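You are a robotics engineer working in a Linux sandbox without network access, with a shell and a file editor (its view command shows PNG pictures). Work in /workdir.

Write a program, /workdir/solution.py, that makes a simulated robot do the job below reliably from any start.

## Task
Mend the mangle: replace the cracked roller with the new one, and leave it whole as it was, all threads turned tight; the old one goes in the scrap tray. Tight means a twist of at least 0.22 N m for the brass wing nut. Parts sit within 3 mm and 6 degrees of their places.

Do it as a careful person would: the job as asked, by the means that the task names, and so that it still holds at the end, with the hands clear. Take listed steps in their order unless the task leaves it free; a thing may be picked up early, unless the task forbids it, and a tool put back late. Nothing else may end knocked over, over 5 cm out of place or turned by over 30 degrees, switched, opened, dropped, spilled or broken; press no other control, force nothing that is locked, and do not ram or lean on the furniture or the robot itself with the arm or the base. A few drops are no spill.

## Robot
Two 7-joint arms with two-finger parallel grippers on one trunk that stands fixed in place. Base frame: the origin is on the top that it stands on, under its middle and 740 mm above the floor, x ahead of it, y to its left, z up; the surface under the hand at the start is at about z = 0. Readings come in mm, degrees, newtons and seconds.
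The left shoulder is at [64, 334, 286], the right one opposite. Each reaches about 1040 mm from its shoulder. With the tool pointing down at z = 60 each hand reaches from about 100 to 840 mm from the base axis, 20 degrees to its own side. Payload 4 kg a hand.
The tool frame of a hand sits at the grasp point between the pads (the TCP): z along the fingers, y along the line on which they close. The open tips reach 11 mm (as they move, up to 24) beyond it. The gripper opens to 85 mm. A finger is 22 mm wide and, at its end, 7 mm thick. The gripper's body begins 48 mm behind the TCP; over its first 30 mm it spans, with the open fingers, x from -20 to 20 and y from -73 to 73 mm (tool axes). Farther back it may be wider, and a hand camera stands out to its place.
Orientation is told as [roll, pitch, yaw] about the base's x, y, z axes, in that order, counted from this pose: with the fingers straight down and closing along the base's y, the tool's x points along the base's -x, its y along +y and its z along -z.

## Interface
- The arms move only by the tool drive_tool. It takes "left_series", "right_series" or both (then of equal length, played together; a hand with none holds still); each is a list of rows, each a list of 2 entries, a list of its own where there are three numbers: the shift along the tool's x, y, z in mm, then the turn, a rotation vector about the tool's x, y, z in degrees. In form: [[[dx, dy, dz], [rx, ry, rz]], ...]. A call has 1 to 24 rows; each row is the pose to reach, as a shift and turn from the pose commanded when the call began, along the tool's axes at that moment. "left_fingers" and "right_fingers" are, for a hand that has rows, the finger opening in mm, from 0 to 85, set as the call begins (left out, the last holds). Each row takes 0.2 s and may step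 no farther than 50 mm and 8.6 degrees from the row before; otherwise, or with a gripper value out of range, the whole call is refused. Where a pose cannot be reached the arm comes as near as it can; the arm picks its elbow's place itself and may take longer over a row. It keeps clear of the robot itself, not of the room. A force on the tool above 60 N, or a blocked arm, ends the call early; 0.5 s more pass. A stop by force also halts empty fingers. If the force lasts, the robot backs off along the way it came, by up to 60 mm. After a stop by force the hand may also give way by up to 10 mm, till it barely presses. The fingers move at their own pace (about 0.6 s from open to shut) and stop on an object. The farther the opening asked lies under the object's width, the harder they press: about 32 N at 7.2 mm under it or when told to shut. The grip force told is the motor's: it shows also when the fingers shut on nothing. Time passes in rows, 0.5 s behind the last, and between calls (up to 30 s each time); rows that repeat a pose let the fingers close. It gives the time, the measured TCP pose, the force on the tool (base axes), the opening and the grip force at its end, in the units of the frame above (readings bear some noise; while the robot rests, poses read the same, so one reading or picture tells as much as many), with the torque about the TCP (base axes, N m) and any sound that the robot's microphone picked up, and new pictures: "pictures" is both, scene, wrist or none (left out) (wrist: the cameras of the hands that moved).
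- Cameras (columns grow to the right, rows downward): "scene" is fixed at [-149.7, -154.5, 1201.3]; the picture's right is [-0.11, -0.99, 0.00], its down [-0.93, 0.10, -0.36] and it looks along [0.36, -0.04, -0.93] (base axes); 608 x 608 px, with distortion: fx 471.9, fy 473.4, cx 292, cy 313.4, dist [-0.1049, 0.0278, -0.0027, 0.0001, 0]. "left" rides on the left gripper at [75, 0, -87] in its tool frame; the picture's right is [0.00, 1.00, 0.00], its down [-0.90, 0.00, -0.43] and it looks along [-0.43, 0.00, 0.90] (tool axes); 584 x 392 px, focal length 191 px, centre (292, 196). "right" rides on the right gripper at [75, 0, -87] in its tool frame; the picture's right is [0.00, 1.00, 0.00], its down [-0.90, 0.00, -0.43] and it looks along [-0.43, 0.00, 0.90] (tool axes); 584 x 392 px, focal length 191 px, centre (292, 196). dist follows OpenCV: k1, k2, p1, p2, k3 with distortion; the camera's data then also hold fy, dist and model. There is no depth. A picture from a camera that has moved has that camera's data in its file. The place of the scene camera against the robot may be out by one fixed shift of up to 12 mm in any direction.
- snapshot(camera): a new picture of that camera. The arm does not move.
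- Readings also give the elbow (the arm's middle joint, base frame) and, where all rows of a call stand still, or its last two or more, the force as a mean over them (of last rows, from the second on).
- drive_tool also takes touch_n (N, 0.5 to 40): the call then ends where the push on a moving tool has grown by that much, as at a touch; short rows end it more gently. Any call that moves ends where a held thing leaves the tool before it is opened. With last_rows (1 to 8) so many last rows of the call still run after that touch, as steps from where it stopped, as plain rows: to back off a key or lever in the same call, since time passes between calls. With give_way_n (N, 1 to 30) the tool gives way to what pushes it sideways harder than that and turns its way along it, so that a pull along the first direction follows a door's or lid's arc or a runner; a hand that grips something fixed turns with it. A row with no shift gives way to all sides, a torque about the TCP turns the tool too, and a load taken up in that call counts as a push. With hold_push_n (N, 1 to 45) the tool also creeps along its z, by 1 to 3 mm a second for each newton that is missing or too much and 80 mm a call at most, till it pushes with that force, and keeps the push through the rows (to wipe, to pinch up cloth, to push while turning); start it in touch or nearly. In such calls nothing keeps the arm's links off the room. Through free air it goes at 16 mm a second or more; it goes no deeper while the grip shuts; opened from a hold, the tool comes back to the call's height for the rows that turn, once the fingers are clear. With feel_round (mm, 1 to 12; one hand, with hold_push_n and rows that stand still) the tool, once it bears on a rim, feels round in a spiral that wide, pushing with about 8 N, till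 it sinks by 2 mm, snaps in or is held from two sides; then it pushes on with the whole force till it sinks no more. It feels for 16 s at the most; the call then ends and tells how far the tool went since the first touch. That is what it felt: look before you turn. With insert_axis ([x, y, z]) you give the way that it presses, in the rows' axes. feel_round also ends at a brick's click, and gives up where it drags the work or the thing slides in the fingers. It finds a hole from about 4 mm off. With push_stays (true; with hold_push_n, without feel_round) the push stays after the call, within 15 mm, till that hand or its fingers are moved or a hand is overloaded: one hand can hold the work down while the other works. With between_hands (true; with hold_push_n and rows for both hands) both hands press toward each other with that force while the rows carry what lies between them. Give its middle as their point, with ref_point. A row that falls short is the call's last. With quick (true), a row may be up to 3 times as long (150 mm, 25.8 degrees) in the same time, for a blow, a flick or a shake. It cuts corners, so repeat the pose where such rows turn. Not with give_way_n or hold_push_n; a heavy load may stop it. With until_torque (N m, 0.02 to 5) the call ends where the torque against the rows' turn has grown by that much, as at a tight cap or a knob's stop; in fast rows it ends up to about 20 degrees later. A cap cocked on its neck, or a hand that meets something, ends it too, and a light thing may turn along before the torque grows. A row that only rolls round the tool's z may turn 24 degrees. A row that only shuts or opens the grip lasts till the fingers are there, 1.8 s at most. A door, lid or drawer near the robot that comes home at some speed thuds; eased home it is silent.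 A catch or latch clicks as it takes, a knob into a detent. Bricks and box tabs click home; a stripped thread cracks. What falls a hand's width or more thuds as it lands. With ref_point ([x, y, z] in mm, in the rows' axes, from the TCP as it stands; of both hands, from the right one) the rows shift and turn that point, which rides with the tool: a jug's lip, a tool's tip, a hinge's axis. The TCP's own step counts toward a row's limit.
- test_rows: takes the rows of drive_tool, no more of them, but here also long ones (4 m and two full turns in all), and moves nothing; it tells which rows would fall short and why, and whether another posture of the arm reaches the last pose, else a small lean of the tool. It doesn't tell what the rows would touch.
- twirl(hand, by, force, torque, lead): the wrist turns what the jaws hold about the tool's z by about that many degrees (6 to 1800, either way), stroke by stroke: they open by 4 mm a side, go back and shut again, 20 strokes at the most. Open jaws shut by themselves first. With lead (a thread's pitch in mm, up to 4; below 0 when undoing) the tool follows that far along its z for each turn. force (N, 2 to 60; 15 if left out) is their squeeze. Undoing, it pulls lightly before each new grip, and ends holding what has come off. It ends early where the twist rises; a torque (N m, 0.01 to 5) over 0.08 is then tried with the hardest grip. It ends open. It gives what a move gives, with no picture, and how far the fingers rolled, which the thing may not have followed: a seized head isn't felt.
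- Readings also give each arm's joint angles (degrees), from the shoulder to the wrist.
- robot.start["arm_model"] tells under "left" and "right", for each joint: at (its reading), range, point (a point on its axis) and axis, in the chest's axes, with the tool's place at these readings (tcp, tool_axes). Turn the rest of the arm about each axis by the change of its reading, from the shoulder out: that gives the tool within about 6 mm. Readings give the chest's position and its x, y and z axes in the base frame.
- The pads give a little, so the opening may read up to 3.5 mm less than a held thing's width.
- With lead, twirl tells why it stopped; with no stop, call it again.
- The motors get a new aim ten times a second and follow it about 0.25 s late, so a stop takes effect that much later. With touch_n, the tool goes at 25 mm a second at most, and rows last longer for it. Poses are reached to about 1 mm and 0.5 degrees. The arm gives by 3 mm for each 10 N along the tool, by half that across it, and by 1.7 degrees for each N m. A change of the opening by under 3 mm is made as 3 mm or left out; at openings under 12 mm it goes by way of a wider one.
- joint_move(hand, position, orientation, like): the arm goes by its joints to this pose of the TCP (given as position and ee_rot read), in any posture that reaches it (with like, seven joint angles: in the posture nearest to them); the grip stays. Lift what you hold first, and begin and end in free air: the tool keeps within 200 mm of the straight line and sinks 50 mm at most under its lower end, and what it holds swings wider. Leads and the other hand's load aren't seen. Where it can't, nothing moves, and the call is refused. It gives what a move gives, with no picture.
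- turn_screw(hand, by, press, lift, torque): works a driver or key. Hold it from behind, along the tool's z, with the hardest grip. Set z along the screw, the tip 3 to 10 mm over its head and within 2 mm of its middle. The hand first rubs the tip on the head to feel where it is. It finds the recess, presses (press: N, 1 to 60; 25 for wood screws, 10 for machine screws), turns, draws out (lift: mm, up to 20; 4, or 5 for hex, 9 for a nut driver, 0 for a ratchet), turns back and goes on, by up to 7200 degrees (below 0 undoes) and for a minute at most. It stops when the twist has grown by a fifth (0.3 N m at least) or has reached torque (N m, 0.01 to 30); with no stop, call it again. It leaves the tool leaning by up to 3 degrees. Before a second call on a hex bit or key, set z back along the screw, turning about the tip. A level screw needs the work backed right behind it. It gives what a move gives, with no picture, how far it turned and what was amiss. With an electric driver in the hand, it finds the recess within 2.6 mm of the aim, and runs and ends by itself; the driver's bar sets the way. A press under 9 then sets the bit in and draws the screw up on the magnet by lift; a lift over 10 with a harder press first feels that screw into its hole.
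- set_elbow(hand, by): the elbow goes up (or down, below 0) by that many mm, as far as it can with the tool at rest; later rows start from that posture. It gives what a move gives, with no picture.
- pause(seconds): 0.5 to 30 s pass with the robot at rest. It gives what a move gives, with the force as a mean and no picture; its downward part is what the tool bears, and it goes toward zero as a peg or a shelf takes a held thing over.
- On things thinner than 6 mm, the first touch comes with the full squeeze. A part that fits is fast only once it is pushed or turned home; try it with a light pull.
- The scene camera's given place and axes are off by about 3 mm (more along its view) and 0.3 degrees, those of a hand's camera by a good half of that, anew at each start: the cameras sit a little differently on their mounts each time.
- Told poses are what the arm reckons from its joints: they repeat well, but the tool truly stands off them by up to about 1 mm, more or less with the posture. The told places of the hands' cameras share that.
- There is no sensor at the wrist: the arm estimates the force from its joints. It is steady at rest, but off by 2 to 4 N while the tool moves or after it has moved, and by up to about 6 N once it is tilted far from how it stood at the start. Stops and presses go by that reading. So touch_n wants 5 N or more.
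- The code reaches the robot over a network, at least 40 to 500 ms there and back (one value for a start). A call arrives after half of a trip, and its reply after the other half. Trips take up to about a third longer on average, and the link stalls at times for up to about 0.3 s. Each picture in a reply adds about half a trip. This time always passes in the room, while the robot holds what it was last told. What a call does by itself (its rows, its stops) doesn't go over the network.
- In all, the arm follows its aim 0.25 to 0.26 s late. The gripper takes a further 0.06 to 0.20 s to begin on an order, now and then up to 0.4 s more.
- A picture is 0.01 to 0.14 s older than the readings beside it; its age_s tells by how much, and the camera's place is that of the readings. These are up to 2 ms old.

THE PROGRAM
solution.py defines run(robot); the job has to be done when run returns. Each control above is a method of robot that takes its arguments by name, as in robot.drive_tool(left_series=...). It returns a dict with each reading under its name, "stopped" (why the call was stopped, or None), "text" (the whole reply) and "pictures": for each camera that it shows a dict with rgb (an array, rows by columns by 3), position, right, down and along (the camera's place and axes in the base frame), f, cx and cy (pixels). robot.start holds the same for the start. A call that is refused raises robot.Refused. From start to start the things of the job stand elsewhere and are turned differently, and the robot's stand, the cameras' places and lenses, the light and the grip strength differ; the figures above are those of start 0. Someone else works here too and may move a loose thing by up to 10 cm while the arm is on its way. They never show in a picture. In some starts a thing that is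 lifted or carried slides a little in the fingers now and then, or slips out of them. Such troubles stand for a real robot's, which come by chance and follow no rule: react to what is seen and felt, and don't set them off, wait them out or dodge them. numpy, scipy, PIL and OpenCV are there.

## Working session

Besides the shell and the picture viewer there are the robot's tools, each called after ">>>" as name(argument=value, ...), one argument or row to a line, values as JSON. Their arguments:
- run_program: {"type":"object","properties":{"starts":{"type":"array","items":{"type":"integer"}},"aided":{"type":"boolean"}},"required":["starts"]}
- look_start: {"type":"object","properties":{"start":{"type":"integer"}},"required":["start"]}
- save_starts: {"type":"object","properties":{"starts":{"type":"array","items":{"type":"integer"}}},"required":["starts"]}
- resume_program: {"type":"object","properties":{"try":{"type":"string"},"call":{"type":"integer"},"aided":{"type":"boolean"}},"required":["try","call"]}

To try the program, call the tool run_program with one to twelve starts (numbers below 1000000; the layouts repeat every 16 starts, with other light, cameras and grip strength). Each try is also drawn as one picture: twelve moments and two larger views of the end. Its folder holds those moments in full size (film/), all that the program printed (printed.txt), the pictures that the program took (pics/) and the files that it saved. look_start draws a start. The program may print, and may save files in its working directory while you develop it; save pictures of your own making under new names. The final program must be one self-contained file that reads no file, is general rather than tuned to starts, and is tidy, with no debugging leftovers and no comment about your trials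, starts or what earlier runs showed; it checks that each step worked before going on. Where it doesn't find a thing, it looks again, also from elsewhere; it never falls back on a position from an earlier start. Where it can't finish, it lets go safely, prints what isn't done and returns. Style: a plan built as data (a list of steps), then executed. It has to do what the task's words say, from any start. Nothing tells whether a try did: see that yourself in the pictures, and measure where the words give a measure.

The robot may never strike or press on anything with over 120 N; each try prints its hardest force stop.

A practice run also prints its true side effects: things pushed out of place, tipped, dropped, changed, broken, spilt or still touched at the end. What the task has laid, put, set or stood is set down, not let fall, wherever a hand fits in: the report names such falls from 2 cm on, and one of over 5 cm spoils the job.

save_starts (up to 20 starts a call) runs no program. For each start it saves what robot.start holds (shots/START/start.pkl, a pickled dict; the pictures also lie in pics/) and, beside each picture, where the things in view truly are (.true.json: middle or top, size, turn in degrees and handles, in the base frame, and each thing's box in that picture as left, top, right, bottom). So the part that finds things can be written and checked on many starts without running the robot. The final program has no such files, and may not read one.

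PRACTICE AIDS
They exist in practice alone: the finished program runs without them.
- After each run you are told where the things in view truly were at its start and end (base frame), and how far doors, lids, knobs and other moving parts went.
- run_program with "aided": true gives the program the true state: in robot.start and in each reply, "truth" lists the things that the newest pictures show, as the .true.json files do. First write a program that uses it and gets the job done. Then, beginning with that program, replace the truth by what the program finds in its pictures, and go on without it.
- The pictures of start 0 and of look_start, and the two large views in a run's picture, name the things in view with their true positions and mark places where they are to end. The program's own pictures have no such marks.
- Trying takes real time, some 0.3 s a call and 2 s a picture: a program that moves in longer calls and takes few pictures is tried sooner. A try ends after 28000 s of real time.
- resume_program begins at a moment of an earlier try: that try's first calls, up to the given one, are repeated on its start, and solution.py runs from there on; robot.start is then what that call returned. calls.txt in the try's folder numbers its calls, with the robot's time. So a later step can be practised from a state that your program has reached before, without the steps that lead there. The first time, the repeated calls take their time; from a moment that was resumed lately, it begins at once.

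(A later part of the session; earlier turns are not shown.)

```bash
cd /workdir; cat src/e_arm.py
```

```text
# ---------------------------------------------------------------- the arms

WIDE_OPEN = 85
TRAVEL_PACE, NEAR_PACE, TOUCH_PACE = 40.0, 5.0, 1.2  # mm for each row


class Setback(Exception):
    """Something did not go as it was meant to, but may at another try."""


class Stuck(Setback):
    """An arm cannot go a way from the posture that it is in."""


class Lost(Exception):
    """A thing cannot be found anywhere."""


def eased(count):
    """Shares of a way, in steps of 1 / count at most, that begin and end gently."""
    speeds = np.ones(int(np.ceil(count)) + (count > 1))
    speeds[[0, -1]] = 0.5
    return np.cumsum(speeds) / speeds.sum()


def between(start, goal, share):
    return shift(share * (goal - start)[:3, 3]) @ start @ turn(rotation_vector(inverse(start) @ goal), share)


def straight(start, goal, pace):
    length, degrees = apart(start, goal)
    return [between(start, goal, share) for share in eased(max(length / pace, degrees / 7, 1))]


def raised(pose, height):
    return shift(0, 0, height) @ pose


class Arm:
    """One arm: its readings, its reach and its plain moves."""

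    def __init__(self, rig, side):
        self.rig, self.side = rig, side
        model = rig.readings["arm_model"][side]
        shoulder = np.array([*model["point"][0][:2], model["point"][1][2]])
        self.shoulder = rig.readings["chest position"] + shoulder @ np.array(rig.readings["chest axes"])
        self.foot, self.outward = shift(*self.shoulder[:2], 0), np.sign(self.shoulder[1])
        self.roll_sign = -np.sign(np.dot(model["axis"][-1], model["tool_axes"][2]))
        self.eye = CAMERA_IN_TOOL
        self.aim, self.parked = self.pose, self.bodies()

    def reading(self, name):
        return np.asarray(self.rig.readings[f"{self.side}_{name}"], float)

    @property
    def pose(self):
        pose = shift(self.reading("position"))
        pose[:3, :3] = Rotation.from_euler("xyz", self.reading("ee_rot"), degrees=True).as_matrix()
        return pose @ FINGERS_DOWN

    @property
    def opening(self):
        return float(self.reading("grip_width"))

    @property
    def wound_up(self):
        """Whether the shoulder's joints have turned against each other till one is near its end."""
        return abs(self.reading("joint angles")[:3]).max() > 160

    def bodies(self):
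        joints = [self.shoulder, self.reading("elbow"), apply(self.pose, -WRIST_TO_TCP * Z)]
        return [Body(link, shift(a) @ turn(swing(Z, b - a))) for link, a, b in zip(ARM_LINKS, joints, joints[1:])
                ] + [Body(hand(round(self.opening)), self.pose)]

    def elbow(self, pose):
        """Where the elbow is for a pose, when it stands upright."""
        wrist = apply(pose, -WRIST_TO_TCP * Z) - self.shoulder
        span = norm(wrist)
        rise = np.degrees(np.arccos((span ** 2 + UPPER_ARM ** 2 - FOREARM ** 2) / (2 * span * UPPER_ARM)))
        return self.shoulder + UPPER_ARM * apply(turn(unit(np.cross(wrist, Z)), rise), unit(wrist))

    def polar(self, pose):
        """A pose as the wrist's radius and bearing from the shoulder, the TCP's height, roll and lean."""
        wrist = apply(pose, -WRIST_TO_TCP * Z) - self.shoulder
        local = turn(Z, -heading(wrist)) @ pose
        lean = swing(-Z, local[:3, 2])
        return np.array([norm(wrist[:2]), heading(wrist), pose[2, 3], heading((turn(-lean) @ local)[:, 0]), *lean[:2]])

    def from_polar(self, radius, bearing, height, roll=0, lean_x=0, lean_y=0):
        pose = (shift(self.shoulder) @ turn(Z, bearing) @ shift(radius, 0, 0) @ turn([lean_x, lean_y, 0])
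                @ turn(Z, roll + 180) @ FINGERS_DOWN @ shift(0, 0, WRIST_TO_TCP))
        return raised(pose, height - pose[2, 3])

    def upright(self, bearing, roll):
        """A pose in which the upper arm can stand straight up."""
        return self.from_polar(FOREARM, bearing, self.shoulder[2] + UPPER_ARM - WRIST_TO_TCP, roll)

    def strain(self, pose, leeway=0):
        """How awkward a pose is for the arm: 0 is easy, and infinite is out of its reach."""
        wrist = apply(pose, -WRIST_TO_TCP * Z)
        radius, bearing, _, roll = self.polar(pose)[:4]
        span = norm(wrist - self.shoulder)
        if (min(span - 250, 722 - span, radius - 105, 125 - abs(bearing)) < -leeway
                or angle(wrist - self.elbow(pose), pose[:3, 2]) > 112 + leeway):
            return np.inf
        return np.interp(abs(roll), [90, 155, 180], [0, 1, 5]) + ramp(span, 600, 722) + 0.5 * ramp(span, 280, 249)

    def arc(self, start, goal, bulge=0):
        """The way between two poses round the shoulder, which keeps the wrist within its range."""
        first, last = self.polar(start), self.polar(goal)
        roll = self.roll_sign * self.reading("joint angles")[-1]
        first[3] = roll + wrap(first[3] - roll) if abs(first[3]) > 150 else first[3]

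        def along(share):
            radius, *rest = first + share * (last - first)
            return self.from_polar(radius + bulge * np.sin(np.pi * share), *rest)

        steps = [apart(along(share), along(share + 0.05)) for share in np.arange(0, 1, 0.05)]
        return [along(share) for share in eased(max(*20 * np.max(steps, axis=0) / [TRAVEL_PACE, 8], 1))]

    def drive(self, rows, fingers=None, tested=False, **options):
        """Drive the rows and keep track of the commanded pose; the answer is why the arm stopped, if it did."""
        options[f"{self.side}_series"] = np.round(rows, 3).tolist()
        if tested and self.rig.call("test_rows", **options).get(f"{self.side} hand would fall short"):
            raise Stuck("the arm cannot go that way")
        if fingers is not None:
            options[f"{self.side}_fingers"] = float(min(fingers, WIDE_OPEN))
        stopped = self.rig.call("drive_tool", **options)["stopped"]
        goal, unloaded = self.aim @ shift(rows[-1][0]) @ turn(rows[-1][1]), norm(self.reading("wrist_force")) < 5
        short = np.any(np.greater(apart(self.pose, goal), (12, 5)))
        self.aim = between(goal, self.pose, 1 if stopped or short else 0.3 * unloaded)
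        if short and not stopped:
            raise Stuck("the arm fell short of its aim")
        return stopped

    def follow(self, poses, **options):
        while poses:
            steps = [inverse(self.aim) @ pose for pose in poses[:24]]
            rows = list(itertools.takewhile(lambda row: norm(row[1]) < 170,
                                            [(step[:3, 3], rotation_vector(step)) for step in steps]))
            if stopped := self.drive(rows, **options):
                return stopped
            poses = poses[len(rows):]
        return None

    def run(self, poses, **options):
        if stopped := self.follow(poses, **options):
            raise Setback(stopped)

    def raise_elbow(self):
        with contextlib.suppress(Setback):
            self.rig.call("set_elbow", hand=self.side, by=200)

    def unwind(self, goal):
        """Go by the joints to a pose high above everything, in the plainest posture that reaches it."""
        _, bearing, _, roll = self.polar(goal)[:4]
        turned = Rotation.from_matrix((goal @ FINGERS_DOWN)[:3, :3]).as_euler("xyz", degrees=True)
        self.raise_elbow()
        self.rig.call("joint_move", hand=self.side, position=goal[:3, 3].tolist(), orientation=turned.tolist(),
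                      like=np.array([bearing, 0, 0, 90, 0, 90, self.roll_sign * roll]).tolist())
        self.aim = self.pose

    def swing_to(self, goal):
        try:
            self.run(self.arc(self.aim, goal), tested=True)
        except Stuck:
            self.unwind(goal)

    def rise(self, height, pace, **options):
        """Go straight up, or down if the height is negative."""
        return self.follow(straight(self.aim, raised(self.aim, height), pace), **options)

    def fingers(self, opening):
        self.drive(np.zeros((1, 2, 3)), opening)

    def feel_round(self):
        """Rub the held part round on what it has met, till it finds its way down."""
        with contextlib.suppress(Stuck):
            self.drive(np.zeros((3, 2, 3)), hold_push_n=8, feel_round=5, insert_axis=(-self.aim[2, :3]).tolist())
        self.aim = self.pose

    def twist(self, degrees, step, centre, offset, **options):
        """Turn anticlockwise about the upright line through a point, and meanwhile move by an offset.

        With the elbow off to one side the hand may stop short; the elbow is then stood up for the next move.
        """
        shares = np.linspace(0, 1, int(abs(degrees) / step) + 2)[1:]
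        poses = [shift(centre + share * offset) @ turn(Z, share * degrees) @ shift(-centre) @ self.aim for share in shares]
        axis = -Z if step > 8 else self.aim[2, :3]
        try:
            return self.drive([((inverse(self.aim) @ pose)[:3, 3], axis * share * degrees)
                               for share, pose in zip(shares, poses)], **options)
        except Stuck:
            self.raise_elbow()
            return None

    def look(self):
        return View(self.rig.picture(self.side), self.rig.bodies(), apply(self.pose, self.eye))

    def find_eye(self):
        """Learn how the camera sits on its mount from where it sees the open pads."""
        self.fingers(WIDE_OPEN)
        view = View(self.rig.picture(self.side), [], apply(self.pose, self.eye))
        pads = fit([Body(OPEN_PADS, HERE)], self.pose, [view], [], UNTURNED, 8)
        pads = fit([Body(OPEN_PADS, HERE)], pads.pose, [view], [], UNTURNED, 3)
        if pads.support < CONVINCING:
            raise Setback(f"the {self.side} camera does not show the fingers")
        self.eye = apply(inverse(pads.pose), view.eye)


class Rig:
    """The whole robot, with its latest readings."""

    def __init__(self, robot):
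        self.robot, self.readings = robot, dict(robot.start)
        self.arms = [Arm(self, "left"), Arm(self, "right")]
        self.trunk = [Body(MAST, HERE)] + [Body(ARM_BASE, arm.foot) for arm in self.arms]

    def call(self, control, **arguments):
        try:
            reply = getattr(self.robot, control)(**arguments)
        except self.robot.Refused as refusal:
            raise Stuck(f"{control} was refused: {refusal}") from refusal
        self.readings.update(reply)
        return reply

    def other(self, arm):
        return self.arms[1 - self.arms.index(arm)]

    def bodies(self):
        return self.trunk + [link for arm in self.arms for link in arm.bodies()]

    def picture(self, camera):
        return self.call("snapshot", camera=camera)["pictures"][camera]

    def overview(self):
        picture = self.picture("scene")
        return View(picture, self.bodies(), picture["position"])
```

```bash
cd /workdir; cat src/f_scene.py src/c_vision.py
```

```text
# ---------------------------------------------------------------- what is known of the bench

CELL = 10.0
LEDGES = (40, 126, 148, 194)
WHOLE_BENCH = np.array([300.0, 0.0, 0.0]), (400, 950)


class Scene:
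    """The mangle, the loose things, the clutter, the bare parts of the bench and its edges."""

    def __init__(self, trunk):
        self.trunk = trunk
        ends = {"plain end": shift(STUD_X, 0, 0), "crank end": turn(Z, 180) @ shift(STUD_X, 0, 0)}
        things = [Thing("pressure bar", BARS, shift(0, 0, BAR_Z)), Thing("scrap tray", TRAYS), Thing("roller rest", RESTS),
                  Thing("cracked roller", OLD_ROLLERS, shift(0, 0, ROLLER_Z)),
                  Thing("new roller", NEW_ROLLERS, shift(0, 0, ROLLER_Z))]
        for name, kind, height in (("wing nut", NUTS, NUT_Z), ("spring", SPRINGS, SPRING_Z), ("block", BLOCKS, BLOCK_Z)):
            things += [Thing(f"{name}, {end}", kind, raised(stud, height)) for end, stud in ends.items()]
        self.things = {thing.name: thing for thing in things}
        self.frame = [Body(FRAME, HERE, "green"), Body(CROSS_BEAM, HERE, "green"), Body(LOWER_ROLLER, HERE, "white"),
                      Body(CRANK, HERE, "black")] + [Body(STUD, stud) for stud in ends.values()]
        self.mangle, self.clutter = None, []
        self.walls, self.overhang = np.zeros((0, 3)), 0.0
        self.cells = grid(np.arange(-250, 950, CELL), np.arange(-1150, 1150, CELL), [0.0])[:, :, 0]
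        self.top = self.bare = np.ones(self.cells.shape[:2], bool)

    def bodies(self, without=None):
        fixed = [body._replace(pose=self.mangle @ body.pose) for body in self.frame if self.mangle is not None]
        return fixed + self.clutter + [thing.at(thing.pose) for thing in self.things.values()
                                       if thing is not without and thing.pose is not None]

    def in_seat(self, part):
        seat = self.mangle @ part.seat
        length, degrees = apart(part.kind.like(part.pose, seat), seat)
        lean = angle(part.pose[:3, 2], Z) if part.kind is NUTS else degrees
        return length < (2.4 if part.kind.shape is ROLLER else 3.5) and lean < 7

    def stud_under(self, part, pose):
        """The stud that a nut in this pose sits on, if any."""
        for stud in self.bodies():
            offset = (pose - stud.pose)[:3, 3]
            if part.kind is NUTS and stud.shape is STUD and norm(offset[:2]) < 4 and offset[2] > BAR_Z and pose[2, 2] > 0.9:
                return stud
        return None

    def ground(self, point, without):
        """The point below this one where something would come to rest."""
        return point - min(first_hit(self.bodies(without), point, -Z[None])[0], point[2]) * Z

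    def find_mangle(self, views):
        parts = [thing for thing in self.things.values() if thing.seat is not None and thing.kind is not NEW_ROLLERS]
        whole = self.frame + [part.at(part.seat) for part in parts]
        places = search(outline_probes(155, 50, 25, 6), "green", views, [], *WHOLE_BENCH, 8, range(0, 180, 6), 3)
        fits = [fit(whole, place @ end, views, [], SLIDING, 15) for _, place in places for end in spun(Z, 180)]
        best = max(fits, key=lambda fitted: fitted.support, default=None)
        if best is None or best.support < CONVINCING:
            return False
        self.mangle = best.pose
        for part in parts:
            part.pose = self.mangle @ part.seat
        return True

    def mangle_by_studs(self, view):
        """Where the mangle is by the studs in a close picture."""
        studs = [body for body in self.frame if body.shape is STUD]
        fitted = fit(studs, self.mangle, [view], [body for body in self.bodies() if body.shape is not STUD], ACROSS, 2)
        return fitted.pose if fitted.support > CONVINCING else self.mangle

    def find_leaflet(self, views):
        probes = apply(PAGE, outline_probes(170, 100, 85, 0)).round()
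        places = search(probes, "printed", views, self.bodies(), *WHOLE_BENCH, 12, range(0, 360, 8), 3)
        fits = [fit([Body(LEAFLET, HERE, "white")], place, views, self.bodies(), SLIDING, 30)
                for score, place in places if score > max(0.3, 0.8 * places[0][0])]
        if fits:
            self.clutter.append(Body(LEAFLET_STAND, max(fits, key=lambda fitted: fitted.support).pose, "white"))

    def spots(self, thing, views, middle, reach, count):
        """The places, best first, where the pictures show a patch of a thing's size and colour."""
        kind, others = thing.kind, self.bodies(thing)
        areas = [(middle * [1, 1, 0], reach)]
        if kind.small:
            areas += [(self.mangle[:3, 3] + level * Z, (170, 170)) for level in LEDGES]
        found = []
        for centre, half in areas:
            cell = 3 if kind.small and max(half) < 350 else 5
            for score, spot in search(kind.probes, kind.colour, views, others, centre, half, cell, kind.search_yaws, count):
                step = self.ground(spot[:3, 3] + 12 * Z, thing)[2] - centre[2]
                if abs(step) < 11:
                    found.append(Sighting(score, raised(spot, step)))
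        return best_first(found)[:count]

    def candidates(self, thing, views, middle, reach, count):
        """The spots where a thing may be, best first, each with the likeliest ways for it to lie there."""
        found = [(score, recognise(thing.kind, spot, views, self.bodies(thing)))
                 for score, spot in self.spots(thing, views, middle, reach, count)]
        found.sort(key=lambda pair: -pair[0] - pair[1][0].quality)
        return [[sighting.pose for sighting in sightings] for _, sightings in found]

    def identify(self, thing, guess, views):
        """Find a thing in close pictures, where it is guessed to be or near there."""
        kind, others = thing.kind, self.bodies(thing)
        spins = spun(Z, 30, 180) if kind is NUTS else [HERE]
        best = best_of(sharpen(kind, guess @ spin, views, others) for spin in spins)
        if best.quality < PLAIN:
            seats = [] if thing.seat is None else [self.mangle @ thing.seat @ spin for spin in spins]
            nearby = self.candidates(thing, views, guess[:3, 3], (130, 130), 2)
            other = best_of(sharpen(kind, pose, views, others) for pose in itertools.chain(seats, *nearby))
            if other.quality > best.quality + (0.1 if best.quality >= CONVINCING else 0):
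                best = other
        if best.quality < CONVINCING:
            return False
        thing.pose = right_way_round(best.pose, guess, views, others) if kind is BLOCKS else kind.like(best.pose, guess)
        self.overhang = np.maximum(self.overhang, self.beyond_edges(apply(thing.pose, kind.shape.corners))).clip(0, 30)
        return True

    def vote(self, colour, views, without=None):
        """For each cell of the bench, the share of the views of it in which it has that colour."""
        points, agreed, asked = self.cells.reshape(-1, 3), 0.0, 0.02
        for view in views:
            weight = view.sees(points, self.bodies(without)) * unit(points - view.eye)[:, 2] ** 2
            agreed, asked = agreed + weight * view.shows(colour, points), asked + weight
        return (agreed / asked).reshape(self.bare.shape)

    def footprints(self, bodies):
        covered = np.zeros(self.bare.shape, np.uint8)
        for shape, pose, _ in bodies:
            corners = (apply(pose, shape.corners) - self.cells[0, 0])[:, 1::-1] / CELL
            cv2.fillConvexPoly(covered, cv2.convexHull(corners.round().astype(np.int32)), 1)
        return covered > 0

    def bench_edge(self, facing, views, covered):
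        """The first long straight line on the bench top, going from the mangle along the x of `facing`."""
        reaches = np.arange(280, 1000, 4.0)
        points = apply(facing, grid(reaches, np.arange(-300, 301, 20), [0.0])[:, :, 0])
        agreed, asked = 0.0, 3.0
        for view in views:
            shown = view.sees(points.reshape(-1, 3), self.bodies()).reshape(points.shape[:2])
            weight = (shown & ~self.lookup(covered, points)) * unit(points - view.eye)[..., 2] ** 2
            weight, tones = np.minimum(weight[4:], weight[:-4]), sample(view.tones, view.project(points)[0])
            agreed = agreed + (weight * ramp(contrast(tones[4:] - tones[:-4]), 0.04, 0.15)).sum(1)
            asked = asked + weight.sum(1)
        reach = reaches[3 + np.argmax(agreed / asked >= 0.8 * (agreed / asked).max())]
        return [*facing[:2, 0], -reach - facing[:2, 0] @ facing[:2, 3]]

    def map_bench(self, views):
        """Find the bench's edges, where it is bare, and what else stands on it."""
        covered = ndimage.binary_dilation(self.footprints(self.bodies() + self.trunk), iterations=4)
        edges = np.array([self.bench_edge(self.mangle @ side, views, covered) for side in spun(Z, 90)])
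        self.walls = edges[edges[:, 0] > -0.7]
        self.top = (self.cells[..., :2] @ edges[:, :2].T + edges[:, 2]).max(-1) < -CELL
        self.bare = self.top & (self.vote("bench", views) > 0.6)
        strange = ndimage.binary_opening((self.vote("gaudy", views) > 0.6) & self.top & ~covered, np.ones((3, 3)))
        lumps, count = ndimage.label(strange)
        for lump in range(1, count + 1):
            foot = self.cells[ndimage.binary_dilation(lumps == lump)]
            self.clutter.append(Body(Shape([np.vstack([foot, foot + 110 * Z])]), HERE, "yellow"))

    def room(self, without):
        """For each cell, how far it is from what is not bare bench, from tall things and from the bench's edges."""
        bodies = self.bodies(without) + self.trunk
        tall = [body for body in bodies if apply(body.pose, body.shape.corners)[:, 2].max() > 60]
        return [CELL * ndimage.distance_transform_edt(free)
                for free in (self.bare & ~self.footprints(bodies), ~self.footprints(tall), self.top)]

    def lookup(self, values, points):
        index = np.round((points - self.cells[0, 0])[..., :2] / CELL).astype(int).clip(0, np.array(values.shape) - 1)
        return values[index[..., 0], index[..., 1]]

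    def beyond_edges(self, points):
        """How far points reach past each edge of the bench that a wall may stand along."""
        return (points[:, :2] @ self.walls[:, :2].T + self.walls[:, 2]).max(0)

    def gap(self, bodies, obstacles, floor):
        """The least distance from the bodies to the obstacles, the floor and the nearest that a wall can be."""
        points = np.vstack([apply(body.pose, body.shape.skin) for body in bodies])
        studs = np.vstack([apply(stud.pose, STUD.skin[::3]) for stud in obstacles if stud.shape is STUD])
        return min(distance(obstacles, points).min(), distance(bodies, studs).min(), points[:, 2].min() - floor,
                   (self.overhang - self.beyond_edges(points)).min())


# ---------------------------------------------------------------- pictures

class View:
    """One picture, its camera, and the parts of the robot that may hide things in it."""

    def __init__(self, picture, robot_bodies, eye):
        self.rgb = np.asarray(picture["rgb"], np.uint8)
        self.axes = np.array([picture["right"], picture["down"], picture["along"]], float)
        self.eye = np.asarray(eye, float)
        self.focal = np.array([picture["f"], picture.get("fy") or picture["f"]], float)
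        self.middle = np.array([picture["cx"], picture["cy"]], float) - 0.5
        self.distortion = picture.get("dist")
        self.robot_bodies = robot_bodies
        self.masks = {}

    def project(self, points):
        """The pixels of points, and which of them lie in the picture."""
        local = (points - self.eye) @ self.axes.T
        flat = local[..., :2] / np.maximum(local[..., 2:], 1.0)
        inside = local[..., 2] > 10
        if self.distortion is not None:
            k1, k2, p1, p2, k3 = self.distortion
            r2 = (flat ** 2).sum(-1, keepdims=True)
            inside &= r2[..., 0] < 1.3
            flat = (flat * (1 + r2 * (k1 + r2 * (k2 + r2 * k3))) + [p2, p1] * (r2 + 2 * flat ** 2)
                    + [p1, p2] * (2 * flat.prod(-1, keepdims=True)))
        pixels = flat * self.focal + self.middle
        size = np.array(self.rgb.shape[1::-1])
        return pixels, inside & ((pixels > 2) & (pixels < size - 3)).all(-1)

    def sees(self, points, bodies):
        """Which points lie in the picture and are hidden neither by the bodies nor by the robot."""
        rays = points - self.eye
        return self.project(points)[1] & (first_hit(bodies + self.robot_bodies, self.eye, unit(rays)) > norm(rays))

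    def smooth(self):
        return cv2.GaussianBlur(self.rgb.astype(np.float32), (0, 0), 0.6)

    def tones(self):
        """The logarithm of the colours, counted from the grey of the bench."""
        tones = np.log(self.smooth + 14)
        greys = tones[:len(tones) * 2 // 3:4, ::4].reshape(-1, 3)
        greys = greys[np.argsort(np.ptp(greys, axis=1) + 3 * (greys[:, 1] < 4.1))[:len(greys) // 2]]
        paler = greys[np.ptp(greys, axis=1) < np.ptp(greys[0]) + 0.35]
        return tones - np.median(paler, axis=0)

    def mask(self, colour):
        """For each pixel, how much it looks like that colour: 0 is not at all, 1 is plainly."""
        if colour not in self.masks:
            self.masks[colour] = COLOURS[colour](*cv2.split(self.tones)).astype(np.float32)
        return self.masks[colour]

    def shows(self, colour, points):
        return sample(self.mask(colour), self.project(points)[0])

    def glares(self, points):
        return sample(self.smooth, self.project(points)[0])[:, 1] > 250


def plain(tone):
    return ramp(cv2.morphologyEx(cv2.blur(tone, (3, 3)), cv2.MORPH_GRADIENT, np.ones((5, 5), np.uint8)), 0.22, 0.14)


def printed(tone):
    """Where pale paper bears many fine dark marks."""
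    paper = cv2.morphologyEx(tone, cv2.MORPH_CLOSE, np.ones((11, 11), np.uint8))
    ink = ramp(paper - tone, 0.08, 0.2) * ramp(paper, -0.05, 0.1)
    return ramp(cv2.blur(ink, (21, 21)), 0.06, 0.22)


COLOURS = {
    "yellow": lambda r, g, b: ramp(g - b, 0.15, 0.4) * ramp(r - g, -0.1, 0.02) * ramp(r - g, 0.75, 0.6),
    "green": lambda r, g, b: ramp(g - r, 0.12, 0.35) * ramp(g - b, 0.0, 0.15),
    "red": lambda r, g, b: ramp(r - g, 0.35, 0.6) * ramp((g - b) - 0.3 * (r - g), 0.12, 0.02),
    "black": lambda r, g, b: ramp(np.maximum(r, g), -0.3, -0.7) * ramp(g - r, 0.3, 0.15) * ramp(r - b, 0.45, 0.25),
    "white": lambda r, g, b: 2.5 * np.maximum((r + g + b) / 3 + 0.2, 0) * ramp(abs(r - b), 0.35, 0.22),
    "printed": lambda r, g, b: printed(b),
    "gaudy": lambda r, g, b: ramp(abs(r - g) + abs(g - b), 0.25, 0.4),
    "bench": lambda r, g, b: ramp(abs(r - g) + abs(g - b), 0.25, 0.15) * ramp(abs(r + 0.2), 0.8, 0.65) * plain(g),
}


def sample(image, pixels):
    flat = pixels.reshape(-1, 1, 2).astype(np.float32)
    values = [cv2.remap(image, flat[i:i + 30000], None, cv2.INTER_LINEAR, borderMode=cv2.BORDER_REPLICATE)
              for i in range(0, len(flat), 30000)]
    return np.concatenate(values or [[]]).reshape(pixels.shape[:-1] + image.shape[2:])


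# ---------------------------------------------------------------- fitting a model to pictures

Fit = namedtuple("Fit", "pose support edges")
ACROSS, UNTURNED, SLIDING, LEVEL, FREE = [0, 1], [0, 1, 2], [0, 1, 5], [0, 1, 2, 5], [0, 1, 2, 3, 4, 5]
BETWEEN_PADS = [0, 2, 4]


def visible_edges(view, bodies, others):
    """The bodies' edge points in sight: place, pixel, outward direction there, and whether on the outline."""
    found = []
    for shape, pose, _ in bodies:
        points, along, first, second = shape.edges @ pose[:3, :3].T
        points = points + pose[:3, 3]
        to_eye = unit(view.eye - points)
        facing = np.array([(first * to_eye).sum(1), (second * to_eye).sum(1)])
        bend = (first * second).sum(1)
        outline = (facing.min(0) <= 0) & (facing.max(0) > 0)
        crease = (facing.min(0) > 0.12) & ((bend < 0.75) | (bend > 0.9999))
        found.append(np.column_stack([points, along, unit(first + second), outline])[outline | crease])
    found = np.vstack(found)
    found = found[view.sees(found[:, :3] + 0.4 * found[:, 6:9], bodies + others)]
    points, along, outward = found[:, :3], found[:, 3:6], found[:, 6:9]
    pixels, ahead, outside = view.project(np.stack([points, points + along, points + outward]))[0]
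    normals = unit((ahead - pixels)[:, ::-1] * [1, -1])
    normals *= np.where(((outside - pixels) * normals).sum(1) < 0, -1, 1)[:, None]
    return points, pixels, normals, found[:, 9] > 0


def contrast(change):
    """The size of a change of colour, in which hue counts for more than brightness."""
    brightness = change.mean(-1)
    return np.hypot(brightness, 1.5 * norm(change - brightness[..., None]))


def edge_peaks(view, pixels, normals, outline, colour, reach):
    """The four clearest edges on the line across each model edge: their offsets and strengths."""
    steps = np.arange(-reach - 2, reach + 2.01, 0.5)
    line = pixels[:, None] + steps[:, None] * normals[:, None]
    colours, tones = sample(view.smooth, line), sample(view.tones, line)
    slope = contrast(colours[:, 4:-2] - colours[:, 2:-4])
    before, here, after = slope[:, :-2], slope[:, 1:-1], slope[:, 2:]
    offsets = steps[4:-4] + 0.25 * (after - before) / np.maximum(2 * here - before - after, 1e-6)
    jump = contrast(tones[:, 6:-2] - tones[:, 2:-6]) ** 2
    strength = np.where((here > before) & (here >= after), jump / (jump + 0.15 ** 2), 0)
    if colour:
        mask = sample(view.mask(colour), line)
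        strength *= np.where(outline[:, None], 0.6 + 0.4 * np.clip(3 * (mask[:, :-8] - mask[:, 8:]), -1, 1), 0.8)
    best = np.argsort(-strength, axis=1)[:, :4]
    return np.take_along_axis(offsets, best, 1).clip(-99, 99), np.take_along_axis(strength, best, 1)


def fit(bodies, pose, views, others, free, doubt, axes=HERE):
    """Move bodies, given in the frame `pose`, till their edges lie on those in the pictures.

    `free` lists which of the three shifts and three turns along `axes` may change, and `doubt` is
    about how many mm the pose may be out. Support is the share of the edges that were found.
    """
    size = max(norm(apply(body.pose, body.shape.centre)) + body.shape.radius for body in bodies)
    colour = bodies[0].colour if len(bodies) == 1 else None
    basis = np.kron(np.diag([1, 1.5 / size]), axes[:3, :3])[:, free]
    moved = np.zeros(len(free))
    for blur in (doubt, doubt / 2, doubt / 5, 0):
        placed = [Body(body.shape, pose @ body.pose) for body in bodies]
        rows = []
        for view in views:
            points, pixels, normals, outline = visible_edges(view, placed, others)
            if len(points) < 8:
                continue
            pull = ((view.project(points + np.eye(3)[:, None] * 0.1)[0] - pixels) * normals).sum(2).T / 0.1
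            width = np.clip(0.7 * blur * norm(pull), 0.7, 14)
            peaks = edge_peaks(view, pixels, normals, outline, colour, np.ceil(2 * width.max() + 1))
            slopes = np.hstack([pull, np.cross(points - pose[:3, 3], pull)])
            rows.append((slopes @ basis, width, *peaks))
        if not rows:
            return Fit(pose, 0.0, 0)
        slopes, width, offsets, strength = map(np.concatenate, zip(*rows))
        step = np.zeros(len(free))
        for narrowing in (1, 1, 0.8, 0.65, 0.5, 0.5):
            spread = np.maximum(width * narrowing, 0.7)[:, None]
            match = strength * np.exp(-0.5 * ((offsets - (slopes @ step)[:, None]) / spread) ** 2)
            weights = match * strength / (match.sum(1, keepdims=True) + 0.3) / spread ** 2
            caution = 3 / doubt ** 2
            step = np.linalg.solve(slopes.T * weights.sum(1) @ slopes + caution * np.eye(len(free)),
                                   slopes.T @ (weights * offsets).sum(1) - caution * moved)
        moved += step
        motion = basis @ step
        pose = shift(motion[:3]) @ turned_in_place(pose, turn(np.degrees(motion[3:])))
    return Fit(pose, match.max(1).sum() / (len(match) + 10), len(match) + 10)


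# ---------------------------------------------------------------- searching pictures

def outline_probes(half_length, half_width, margin, height):
    """Pairs of points round a rectangle: one that lies inside a thing's outline, and one outside it."""
    pairs = []
    for u, v in itertools.product(np.linspace(-1, 1, 3 + half_length // 35), (-1, 0, 1)):
        if v or abs(u) == 1:
            inside = np.array([u * half_length, v * half_width, height])
            pairs.append([inside, inside + margin * np.array([int(u), v, 0])])
    return np.array(pairs)


def search(probes, colour, views, others, middle, reach, cell, yaws, count):
    """The level poses near `middle` where the probes best show that colour inside and not outside."""
    border = int(norm(probes[..., :2]).max() / cell) + 1
    spans = [np.arange(-int(half / cell) - border, int(half / cell) + border + 1) * cell for half in reach]
    plane = grid(*spans, [0.0])[:, :, 0] + middle
    alike = [body for body in others if body.colour == colour]
    layers = {}
    for height in np.unique(probes[..., 2]):
        points, layer = (plane + height * Z).reshape(-1, 3), []
        for view in views:
            weight = np.zeros(len(points))
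            shown = np.flatnonzero(view.project(points)[1])
            rays = points[shown] - view.eye
            counts = view.sees(points[shown], others) & np.isinf(first_hit(alike, view.eye, unit(rays)))
            weight[shown] = counts * np.minimum(2 * view.focal[0] / norm(rays), 1.5) * unit(rays)[:, 2] ** 2
            layer.append([view.shows(colour, points), weight])
        layers[height] = np.array(layer, np.float32).transpose(1, 0, 2).reshape(2, len(views), *plane.shape[:2])

    def read(point, yaw):
        row, column = border + np.round(apply(turn(Z, yaw), point)[:2] / cell).astype(int)
        return layers[point[2]][:, :, row:row + len(spans[0]) - 2 * border, column:column + len(spans[1]) - 2 * border]

    scores = []
    for yaw in yaws:
        agreed, asked = 0.0, 0.15 * len(probes)
        for inside, outside in probes:
            (inner, inner_weight), (outer, outer_weight) = read(inside, yaw), read(outside, yaw)
            weight = np.minimum(inner_weight, outer_weight)
            agreed, asked = agreed + (weight * ramp(inner - outer, 0.1, 0.45)).sum(0), asked + weight.sum(0)
        scores.append(cv2.GaussianBlur(agreed / asked, (0, 0), 0.8))
    best, best_yaw = np.max(scores, 0), np.argmax(scores, 0)
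    peaks = sorted(zip(*np.nonzero((best == ndimage.maximum_filter(best, 7)) & (best > 0.2))), key=lambda at: -best[at])
    return [(best[at], shift(plane[border:, border:][at]) @ turn(Z, yaws[best_yaw[at]])) for at in peaks[:count]]
```

```bash
cd /workdir; cat src/g_grips.py
```

```text
# ---------------------------------------------------------------- choosing grips and ways

@dataclass
class Hold:
    """A part in a hand: its pose in the tool frame, and the opening of the fingers on it and round it."""
    arm: Arm
    part: Thing
    inside: np.ndarray
    width: int
    opening: int

    @property
    def firm(self):
        return abs(self.arm.opening - self.width) < 3.5

    def shut(self):
        self.arm.fingers(0)
        if not self.firm:
            raise Setback(f"the fingers shut to {self.arm.opening:.0f} mm, not {self.width} mm")

    def check(self):
        if not self.firm:
            raise Setback("it has slipped out of the fingers")


ROOMY, TIGHT = 12.0, 1.0
LEEWAY = 4.0  # allowed once a part is in the hand, as it never sits there quite as planned
TRAVEL_FLOOR = 40.0
STROKE_END = 90.0


def cheapest(options, further):
    """Nearly the best of some (cost, option) pairs; `further` completes an option and tells what that adds."""
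    best, feasible = (np.inf, None), 0
    for cost, option in sorted(options, key=lambda pair: pair[0]):
        if cost >= best[0] - 0.1 * feasible:
            break
        extra, whole = further(option)
        feasible += np.isfinite(extra)
        if cost + extra < best[0]:
            best = cost + extra, whole
    return best


class Planner:
    """Works out how the hands can look at things, take them and carry them, without moving anything."""

    def __init__(self, rig, scene):
        self.rig, self.scene = rig, scene
        self.failures = []

    def gap(self, pose, opening, hold, obstacles, floor=TRAVEL_FLOOR):
        moving = [Body(hand(round(opening)), pose)] + ([hold.part.at(pose @ hold.inside)] if hold else [])
        return self.scene.gap(moving, obstacles, floor)

    def obstacles(self, arm, without=None):
        other = self.rig.other(arm)
        return self.scene.bodies(without) + [Body(MAST, HERE), Body(ARM_ROOM, arm.foot), Body(ARM_BASE, other.foot),
                                             Body(HAND_ROOM, other.parked[-1].pose), *other.parked[:-1]]

    def roomy(self, arm, pose, margin, hold=None):
        return self.gap(pose, arm.opening, hold, self.obstacles(arm, hold and hold.part)) > margin

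    def effort(self, arm, pose, leeway=0):
        """The cost of a pose as such: the arm's strain, the hand's lean, and whether the like has failed before."""
        failed = sum(ramp(norm((pose - where)[:2, 3]), 70, 20) * ramp(apart(pose, where)[1], 25, 5)
                     for who, where in self.failures if who is arm)
        return arm.strain(pose, leeway) + angle(pose[:3, 2], -Z) / 20 + 2 * failed

    def crowding(self, hold, pose, leeway=0):
        """The cost of the open hand's way down to a part and up again; on a stud it has to swing round, too."""
        arm, part, corners, least = hold.arm, hold.part, hand(hold.opening).corners, TIGHT - leeway
        if np.any(apply(pose, corners)[:, 2] < np.where(corners[:, 2] > 0, -3, 6) + least):
            return np.inf
        poses = [raised(pose, height) for height in (0, 12, 30, 55, 90, 130, 175, 225) if pose[2, 3] + height < 310]
        if self.scene.stud_under(part, pose @ hold.inside):
            radius, bearing, height, roll, *lean = arm.polar(pose)
            if norm(lean) > 5 or abs(roll) > STROKE_END + 15:
                return np.inf
            poses += [arm.from_polar(radius, bearing, height, share * STROKE_END) for share in (-1, -0.5, 0, 0.5, 1)]
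        gap, obstacles = np.inf, self.obstacles(arm, part)
        for step in poses:
            gap = min(gap, self.gap(step, hold.opening, None, obstacles, floor=-ROOMY))
            if gap < least or np.isinf(arm.strain(step, leeway)):
                return np.inf
        return max(7 - gap, 0) / 3

    def holds(self, part, lying):
        """Every way to close the fingers on a part that lies so, each with its cost."""
        kind = part.kind
        lying = kind.squared(lying)
        underside = apply(lying, kind.shape.corners)[:, 2].min()
        lying, bottom = raised(lying, max(-underside, 0)), (underside + TIGHT if underside > 3 else 0.3)
        for grip, sign, tilt in itertools.product(kind.grips, (1, -1), range(-50, 51, 10)):
            across = sign * lying[:3, :3] @ grip.axis
            if abs(across[2]) > 0.45:
                continue
            tips = (from_axes(across, unit(across[2] * across - Z), apply(lying, grip.centre))
                    @ shift(grip.ahead, 0, 0) @ turn(Y, tilt))
            lowest = apply(tips, box((-11, 11), (-grip.width / 2 - 7, grip.width / 2 + 7), [0]))[:, 2].min()
            depth = min(grip.depths[1], (lowest - bottom) / -tips[2, 2])
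            if depth < grip.depths[0]:
                continue
            pose = tips @ shift(0, 0, depth - fingertip(grip.width))
            facing = lying if kind.round_about is None else lying @ turn(swing(Y, grip.axis) * kind.round_about)
            for arm in self.rig.arms:
                cost = grip.cost + self.effort(arm, pose)
                for spare, penalty in ((20, 0), (9, 0.8)):
                    yield cost + penalty, (Hold(arm, part, inverse(pose) @ facing, grip.width, grip.width + spare), pose)

    def landing(self, hold, places, leeway=0):
        """The cost and the hand's pose for setting a held part down at the best of some places."""
        outside = inverse(hold.inside)
        options = [(cost + angle(pose[:3, 2], -Z) / 40, pose) for cost, place in places
                   if (pose := place @ outside)[2, 2] < -0.15]

        def further(pose):
            cost = self.effort(hold.arm, pose, leeway)
            if np.isfinite(cost) and self.scene.stud_under(hold.part, pose @ hold.inside):
                cost += abs(hold.arm.polar(pose)[3] - STROKE_END) / 20
            return (cost if np.isinf(cost) else cost + self.crowding(hold, pose, leeway)), pose

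        return cheapest(options, further)

    def pick(self, part, lying, places, busy):
        """The best hold, with the hand's pose, by which a part that lies so can be taken to one of the places."""
        def further(option):
            cost = self.crowding(*option)
            return (cost if np.isinf(cost) else cost + self.landing(option[0], places)[0]), option

        options = [(cost + 0.4 * (hold.arm is not busy), (hold, pose)) for cost, (hold, pose) in self.holds(part, lying)]
        return cheapest(options, further)[1]

    def leads_on(self, stop, pose, place):
        """Whether a part set down in this pose can be taken on to its place, or at least be set more upright."""
        if pose[2, 2] > 0.6:
            pose = turned_in_place(pose, turn(swing(pose[:3, 2], Z)))
        more_upright = [(cost, spot) for cost, spot in stop.poses() if spot[2, 2] > pose[2, 2] + 0.5]
        return any(self.pick(place.part, pose, places, None) for places in (place.poses(), more_upright))

    def route(self, place, busy):
        """A part's next stop, on the bench if no grip leads to its place, with the hold and the hand's pose."""
        part, stop = place.part, Aside(self.scene, place.part)
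        if choice := self.pick(part, part.pose, place.poses(), busy):
            return place, *choice
        for _ in range(8):
            if not (choice := self.pick(part, part.pose, stop.poses(), busy)):
                raise Setback("no grip reaches it")
            landed = self.landing(choice[0], stop.poses())[1] @ choice[0].inside
            if self.leads_on(stop, landed, place):
                stop.spots = [(cost - 3 * np.allclose(spot, landed), spot) for cost, spot in stop.spots]
                break
            stop.spots = [(cost + 3 * ramp(apart(spot, landed)[1], 70, 0), spot) for cost, spot in stop.spots]
        return stop, *choice

    def clear_above(self, pose, opening, hold=None):
        """The lowest pose over this one from which all the way up is roomy."""
        heights, bodies = np.arange(10, max(330 - pose[2, 3], 20), 6)[::-1], self.scene.bodies(hold and hold.part)
        crowded = (height for height in heights if self.gap(raised(pose, height), opening, hold, bodies) < ROOMY + 1)
        return raised(pose, next(crowded, 4) + 6)

    def way(self, arm, goal, opening, hold):
        """The three legs of the lowest clear way to a goal: up, across and down."""
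        ends, obstacles = (arm.aim, goal), self.obstacles(arm, hold and hold.part)
        gaps = [min(self.gap(end, opening, hold, obstacles), ROOMY) for end in ends]

        def clear(poses, needed):
            return (all(np.isfinite(arm.strain(pose, LEEWAY + 1)) for pose in poses)
                    and all(self.gap(pose, opening, hold, obstacles) >= needed for pose in poses))

        def overhead(end, gap, height, needed):
            """A roomy pose at that height over an end of the way, or a little aside where something overhangs it."""
            rise = max(height - end[2, 3], 0)
            for aside in [0 * X] + [min(rise / 4, 30) * side[:3, 0] for side in spun(Z, 45)]:
                top = shift(aside + rise * Z) @ end
                if clear([top], needed) and clear(straight(end, top, TRAVEL_PACE), min(gap, needed) - 2):
                    yield top

        for needed in (ROOMY, ROOMY / 3, min(gaps) - 1):
            tops = [None, None]
            for height in np.arange(min(end[2, 3] for end in ends), 500, 20):
                up, over = tops = [next(overhead(end, gap, height, needed), top) for end, gap, top in zip(ends, gaps, tops)]
                for bulge in () if up is None or over is None else (0, 120, -120):
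                    if clear(across := arm.arc(up, over, bulge), needed):
                        return straight(arm.aim, up, TRAVEL_PACE / 2), across, straight(over, goal, TRAVEL_PACE / 2)
        raise Stuck("there is no clear way")

    def viewpoints(self, thing, guess, busy):
        """The arm and two poses from which its camera looks down on a thing from close by.

        They lie apart along a long thing, and far apart along the bore of a block that has toppled.
        """
        kind, blockers = thing.kind, [body for body in self.scene.bodies(thing) if body.shape is not STUD]
        middle, far = apply(guess, kind.shape.centre), 110 + kind.shape.radius * 0.6
        aside, line = 28 + kind.shape.radius / 4, guess[:3, 0] * (not kind.small)
        if kind is BLOCKS and abs(guess[2, 2]) < 0.5:
            aside, line = 110, guess[:3, 2]
        options = []
        for arm, yaw, lean in itertools.product(self.rig.arms, range(-180, 180, 30), (0, 25)):
            facing = shift(middle) @ turn(Z, heading(arm.aim[:, 1]) - 90 + yaw) @ FINGERS_DOWN @ turn(Y, lean)
            cost = abs(yaw) / 180 + lean / 12 + 3 * norm(np.cross(facing[:3, 1], line)) + (arm is not busy)
            for ahead, extra in itertools.product((20, -5), (0, 40, 90, 150, 220)):
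                eyes = [[ahead + 15 * side, aside * side, -far - extra] for side in (-1, 1)]
                options.append((cost + (extra - ahead) / 60, (arm, [facing @ shift(eye - CAMERA_IN_TOOL) for eye in eyes])))

        def further(option):
            arm, poses = option
            effort = max(self.effort(arm, pose) for pose in poses)
            above = (raised(pose, up) for pose in poses for up in (0, 60, 120))
            if np.isinf(effort) or not all(self.roomy(arm, pose, ROOMY + 3) for pose in above):
                return np.inf, option
            eyes = [apply(pose, CAMERA_IN_TOOL) for pose in poses]
            hidden = sum(first_hit(blockers, eye, unit(middle - eye)[None])[0] < norm(middle - eye) - 30 for eye in eyes)
            return effort + 2 * hidden, option

        return cheapest(options, further)[1]

    def parking(self, arm):
        """A high pose as far out to the arm's own side as the walls allow."""
        poses = [arm.from_polar(200, arm.outward * bearing, 450) for bearing in (70, 45, 20, 0)]
        return next((pose for pose in poses if self.roomy(arm, pose, 25)), poses[-1])


# ---------------------------------------------------------------- places for a part

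@dataclass
class Place:
    """Where a part is to go: the poses that will do, a last look before it lands, and the test afterwards."""
    scene: Scene
    part: Thing
    landed: bool = False

    def look_again(self, view):
        pass

    def slack(self):
        """How far above its expected height the part may come to rest."""
        return 15.0


class Seat(Place):
    correction = HERE

    def poses(self):
        seat = self.correction @ self.scene.mangle @ self.part.seat
        if self.part.kind is NUTS:
            return [(0, raised(seat, THREAD_START - NUT_Z) @ spin) for spin in spun(Z, 15)]
        return [(0, seat @ twin) for twin in ([HERE] if self.part.kind is BARS else self.part.kind.twins)]

    def look_again(self, view):
        if self.part.kind.small:
            self.correction = self.scene.mangle_by_studs(view) @ inverse(self.scene.mangle)

    def slack(self):
        return 3.1 if self.part.kind is NUTS else 7.0

    def reached(self):
        """A nut may look seated and yet be loose, so it also has to have been screwed on to the end."""
        return self.scene.in_seat(self.part) and (self.landed or self.part.kind is not NUTS)


class Aside(Place):
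    def spots(self):
        """Bare spots near the part's seat: it had best stand upright, or else lie where there is room to right it."""
        scene, kind = self.scene, self.part.kind
        rooms, cells = scene.room(self.part), scene.cells[::2, ::2].reshape(-1, 3)
        cells = cells[scene.lookup(rooms[0], cells) > 25]
        remote = norm((cells - (scene.mangle @ self.part.seat)[:3, 3])[:, :2]) / 300
        spots = []
        for rotation in combined(spun(Z, 30), kind.rests + kind.settling):
            lying = kind.lying(turn(Z, heading(scene.mangle[:, 0])) @ rotation)
            outline, lean = cells[:, None] + apply(lying, kind.shape.skin[::12]), angle(lying[:3, 2], Z)
            free, from_tall, from_edge = [scene.lookup(room, outline).min(1) for room in rooms]
            wanted = 2 if lean > 60 else 1
            costs = (remote + lean / 5 + 100 * (free < 15) + wanted * (
                1.5 * ramp(free, 45 * wanted, 15) + 3 * ramp(from_tall, 100 * wanted, 15) + 2 * ramp(from_edge, 140 * wanted, 15)))
            spots += [(costs[at], shift(cells[at]) @ lying)
                      for at in np.argsort(costs).take([0, 2, 6, 12, 22, 40, 70, 120, 200], mode="clip") if free[at] >= 15]
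        return spots

    def poses(self):
        least = min((cost for cost, _ in self.spots), default=0)
        return [(cost - least, pose) for cost, pose in self.spots]

    def reached(self):
        return apply(self.part.pose, self.part.kind.shape.corners)[:, 2].min() < 5


class ScrapTray(Place):
    def poses(self):
        tray = self.scene.things["scrap tray"].pose
        return [(0, raised(tray, 4) @ twin @ self.part.kind.lying(HERE)) for twin in spun(Z, 180)]

    def look_again(self, view):
        tray = self.scene.things["scrap tray"]
        if not self.scene.identify(tray, tray.pose, [view]):
            raise Setback("the scrap tray is no longer there")

    def reached(self):
        inside = apply(inverse(self.scene.things["scrap tray"].pose) @ self.part.pose, ROLLER.corners)
        return np.all(abs(inside) < [150, 50, 56])
```

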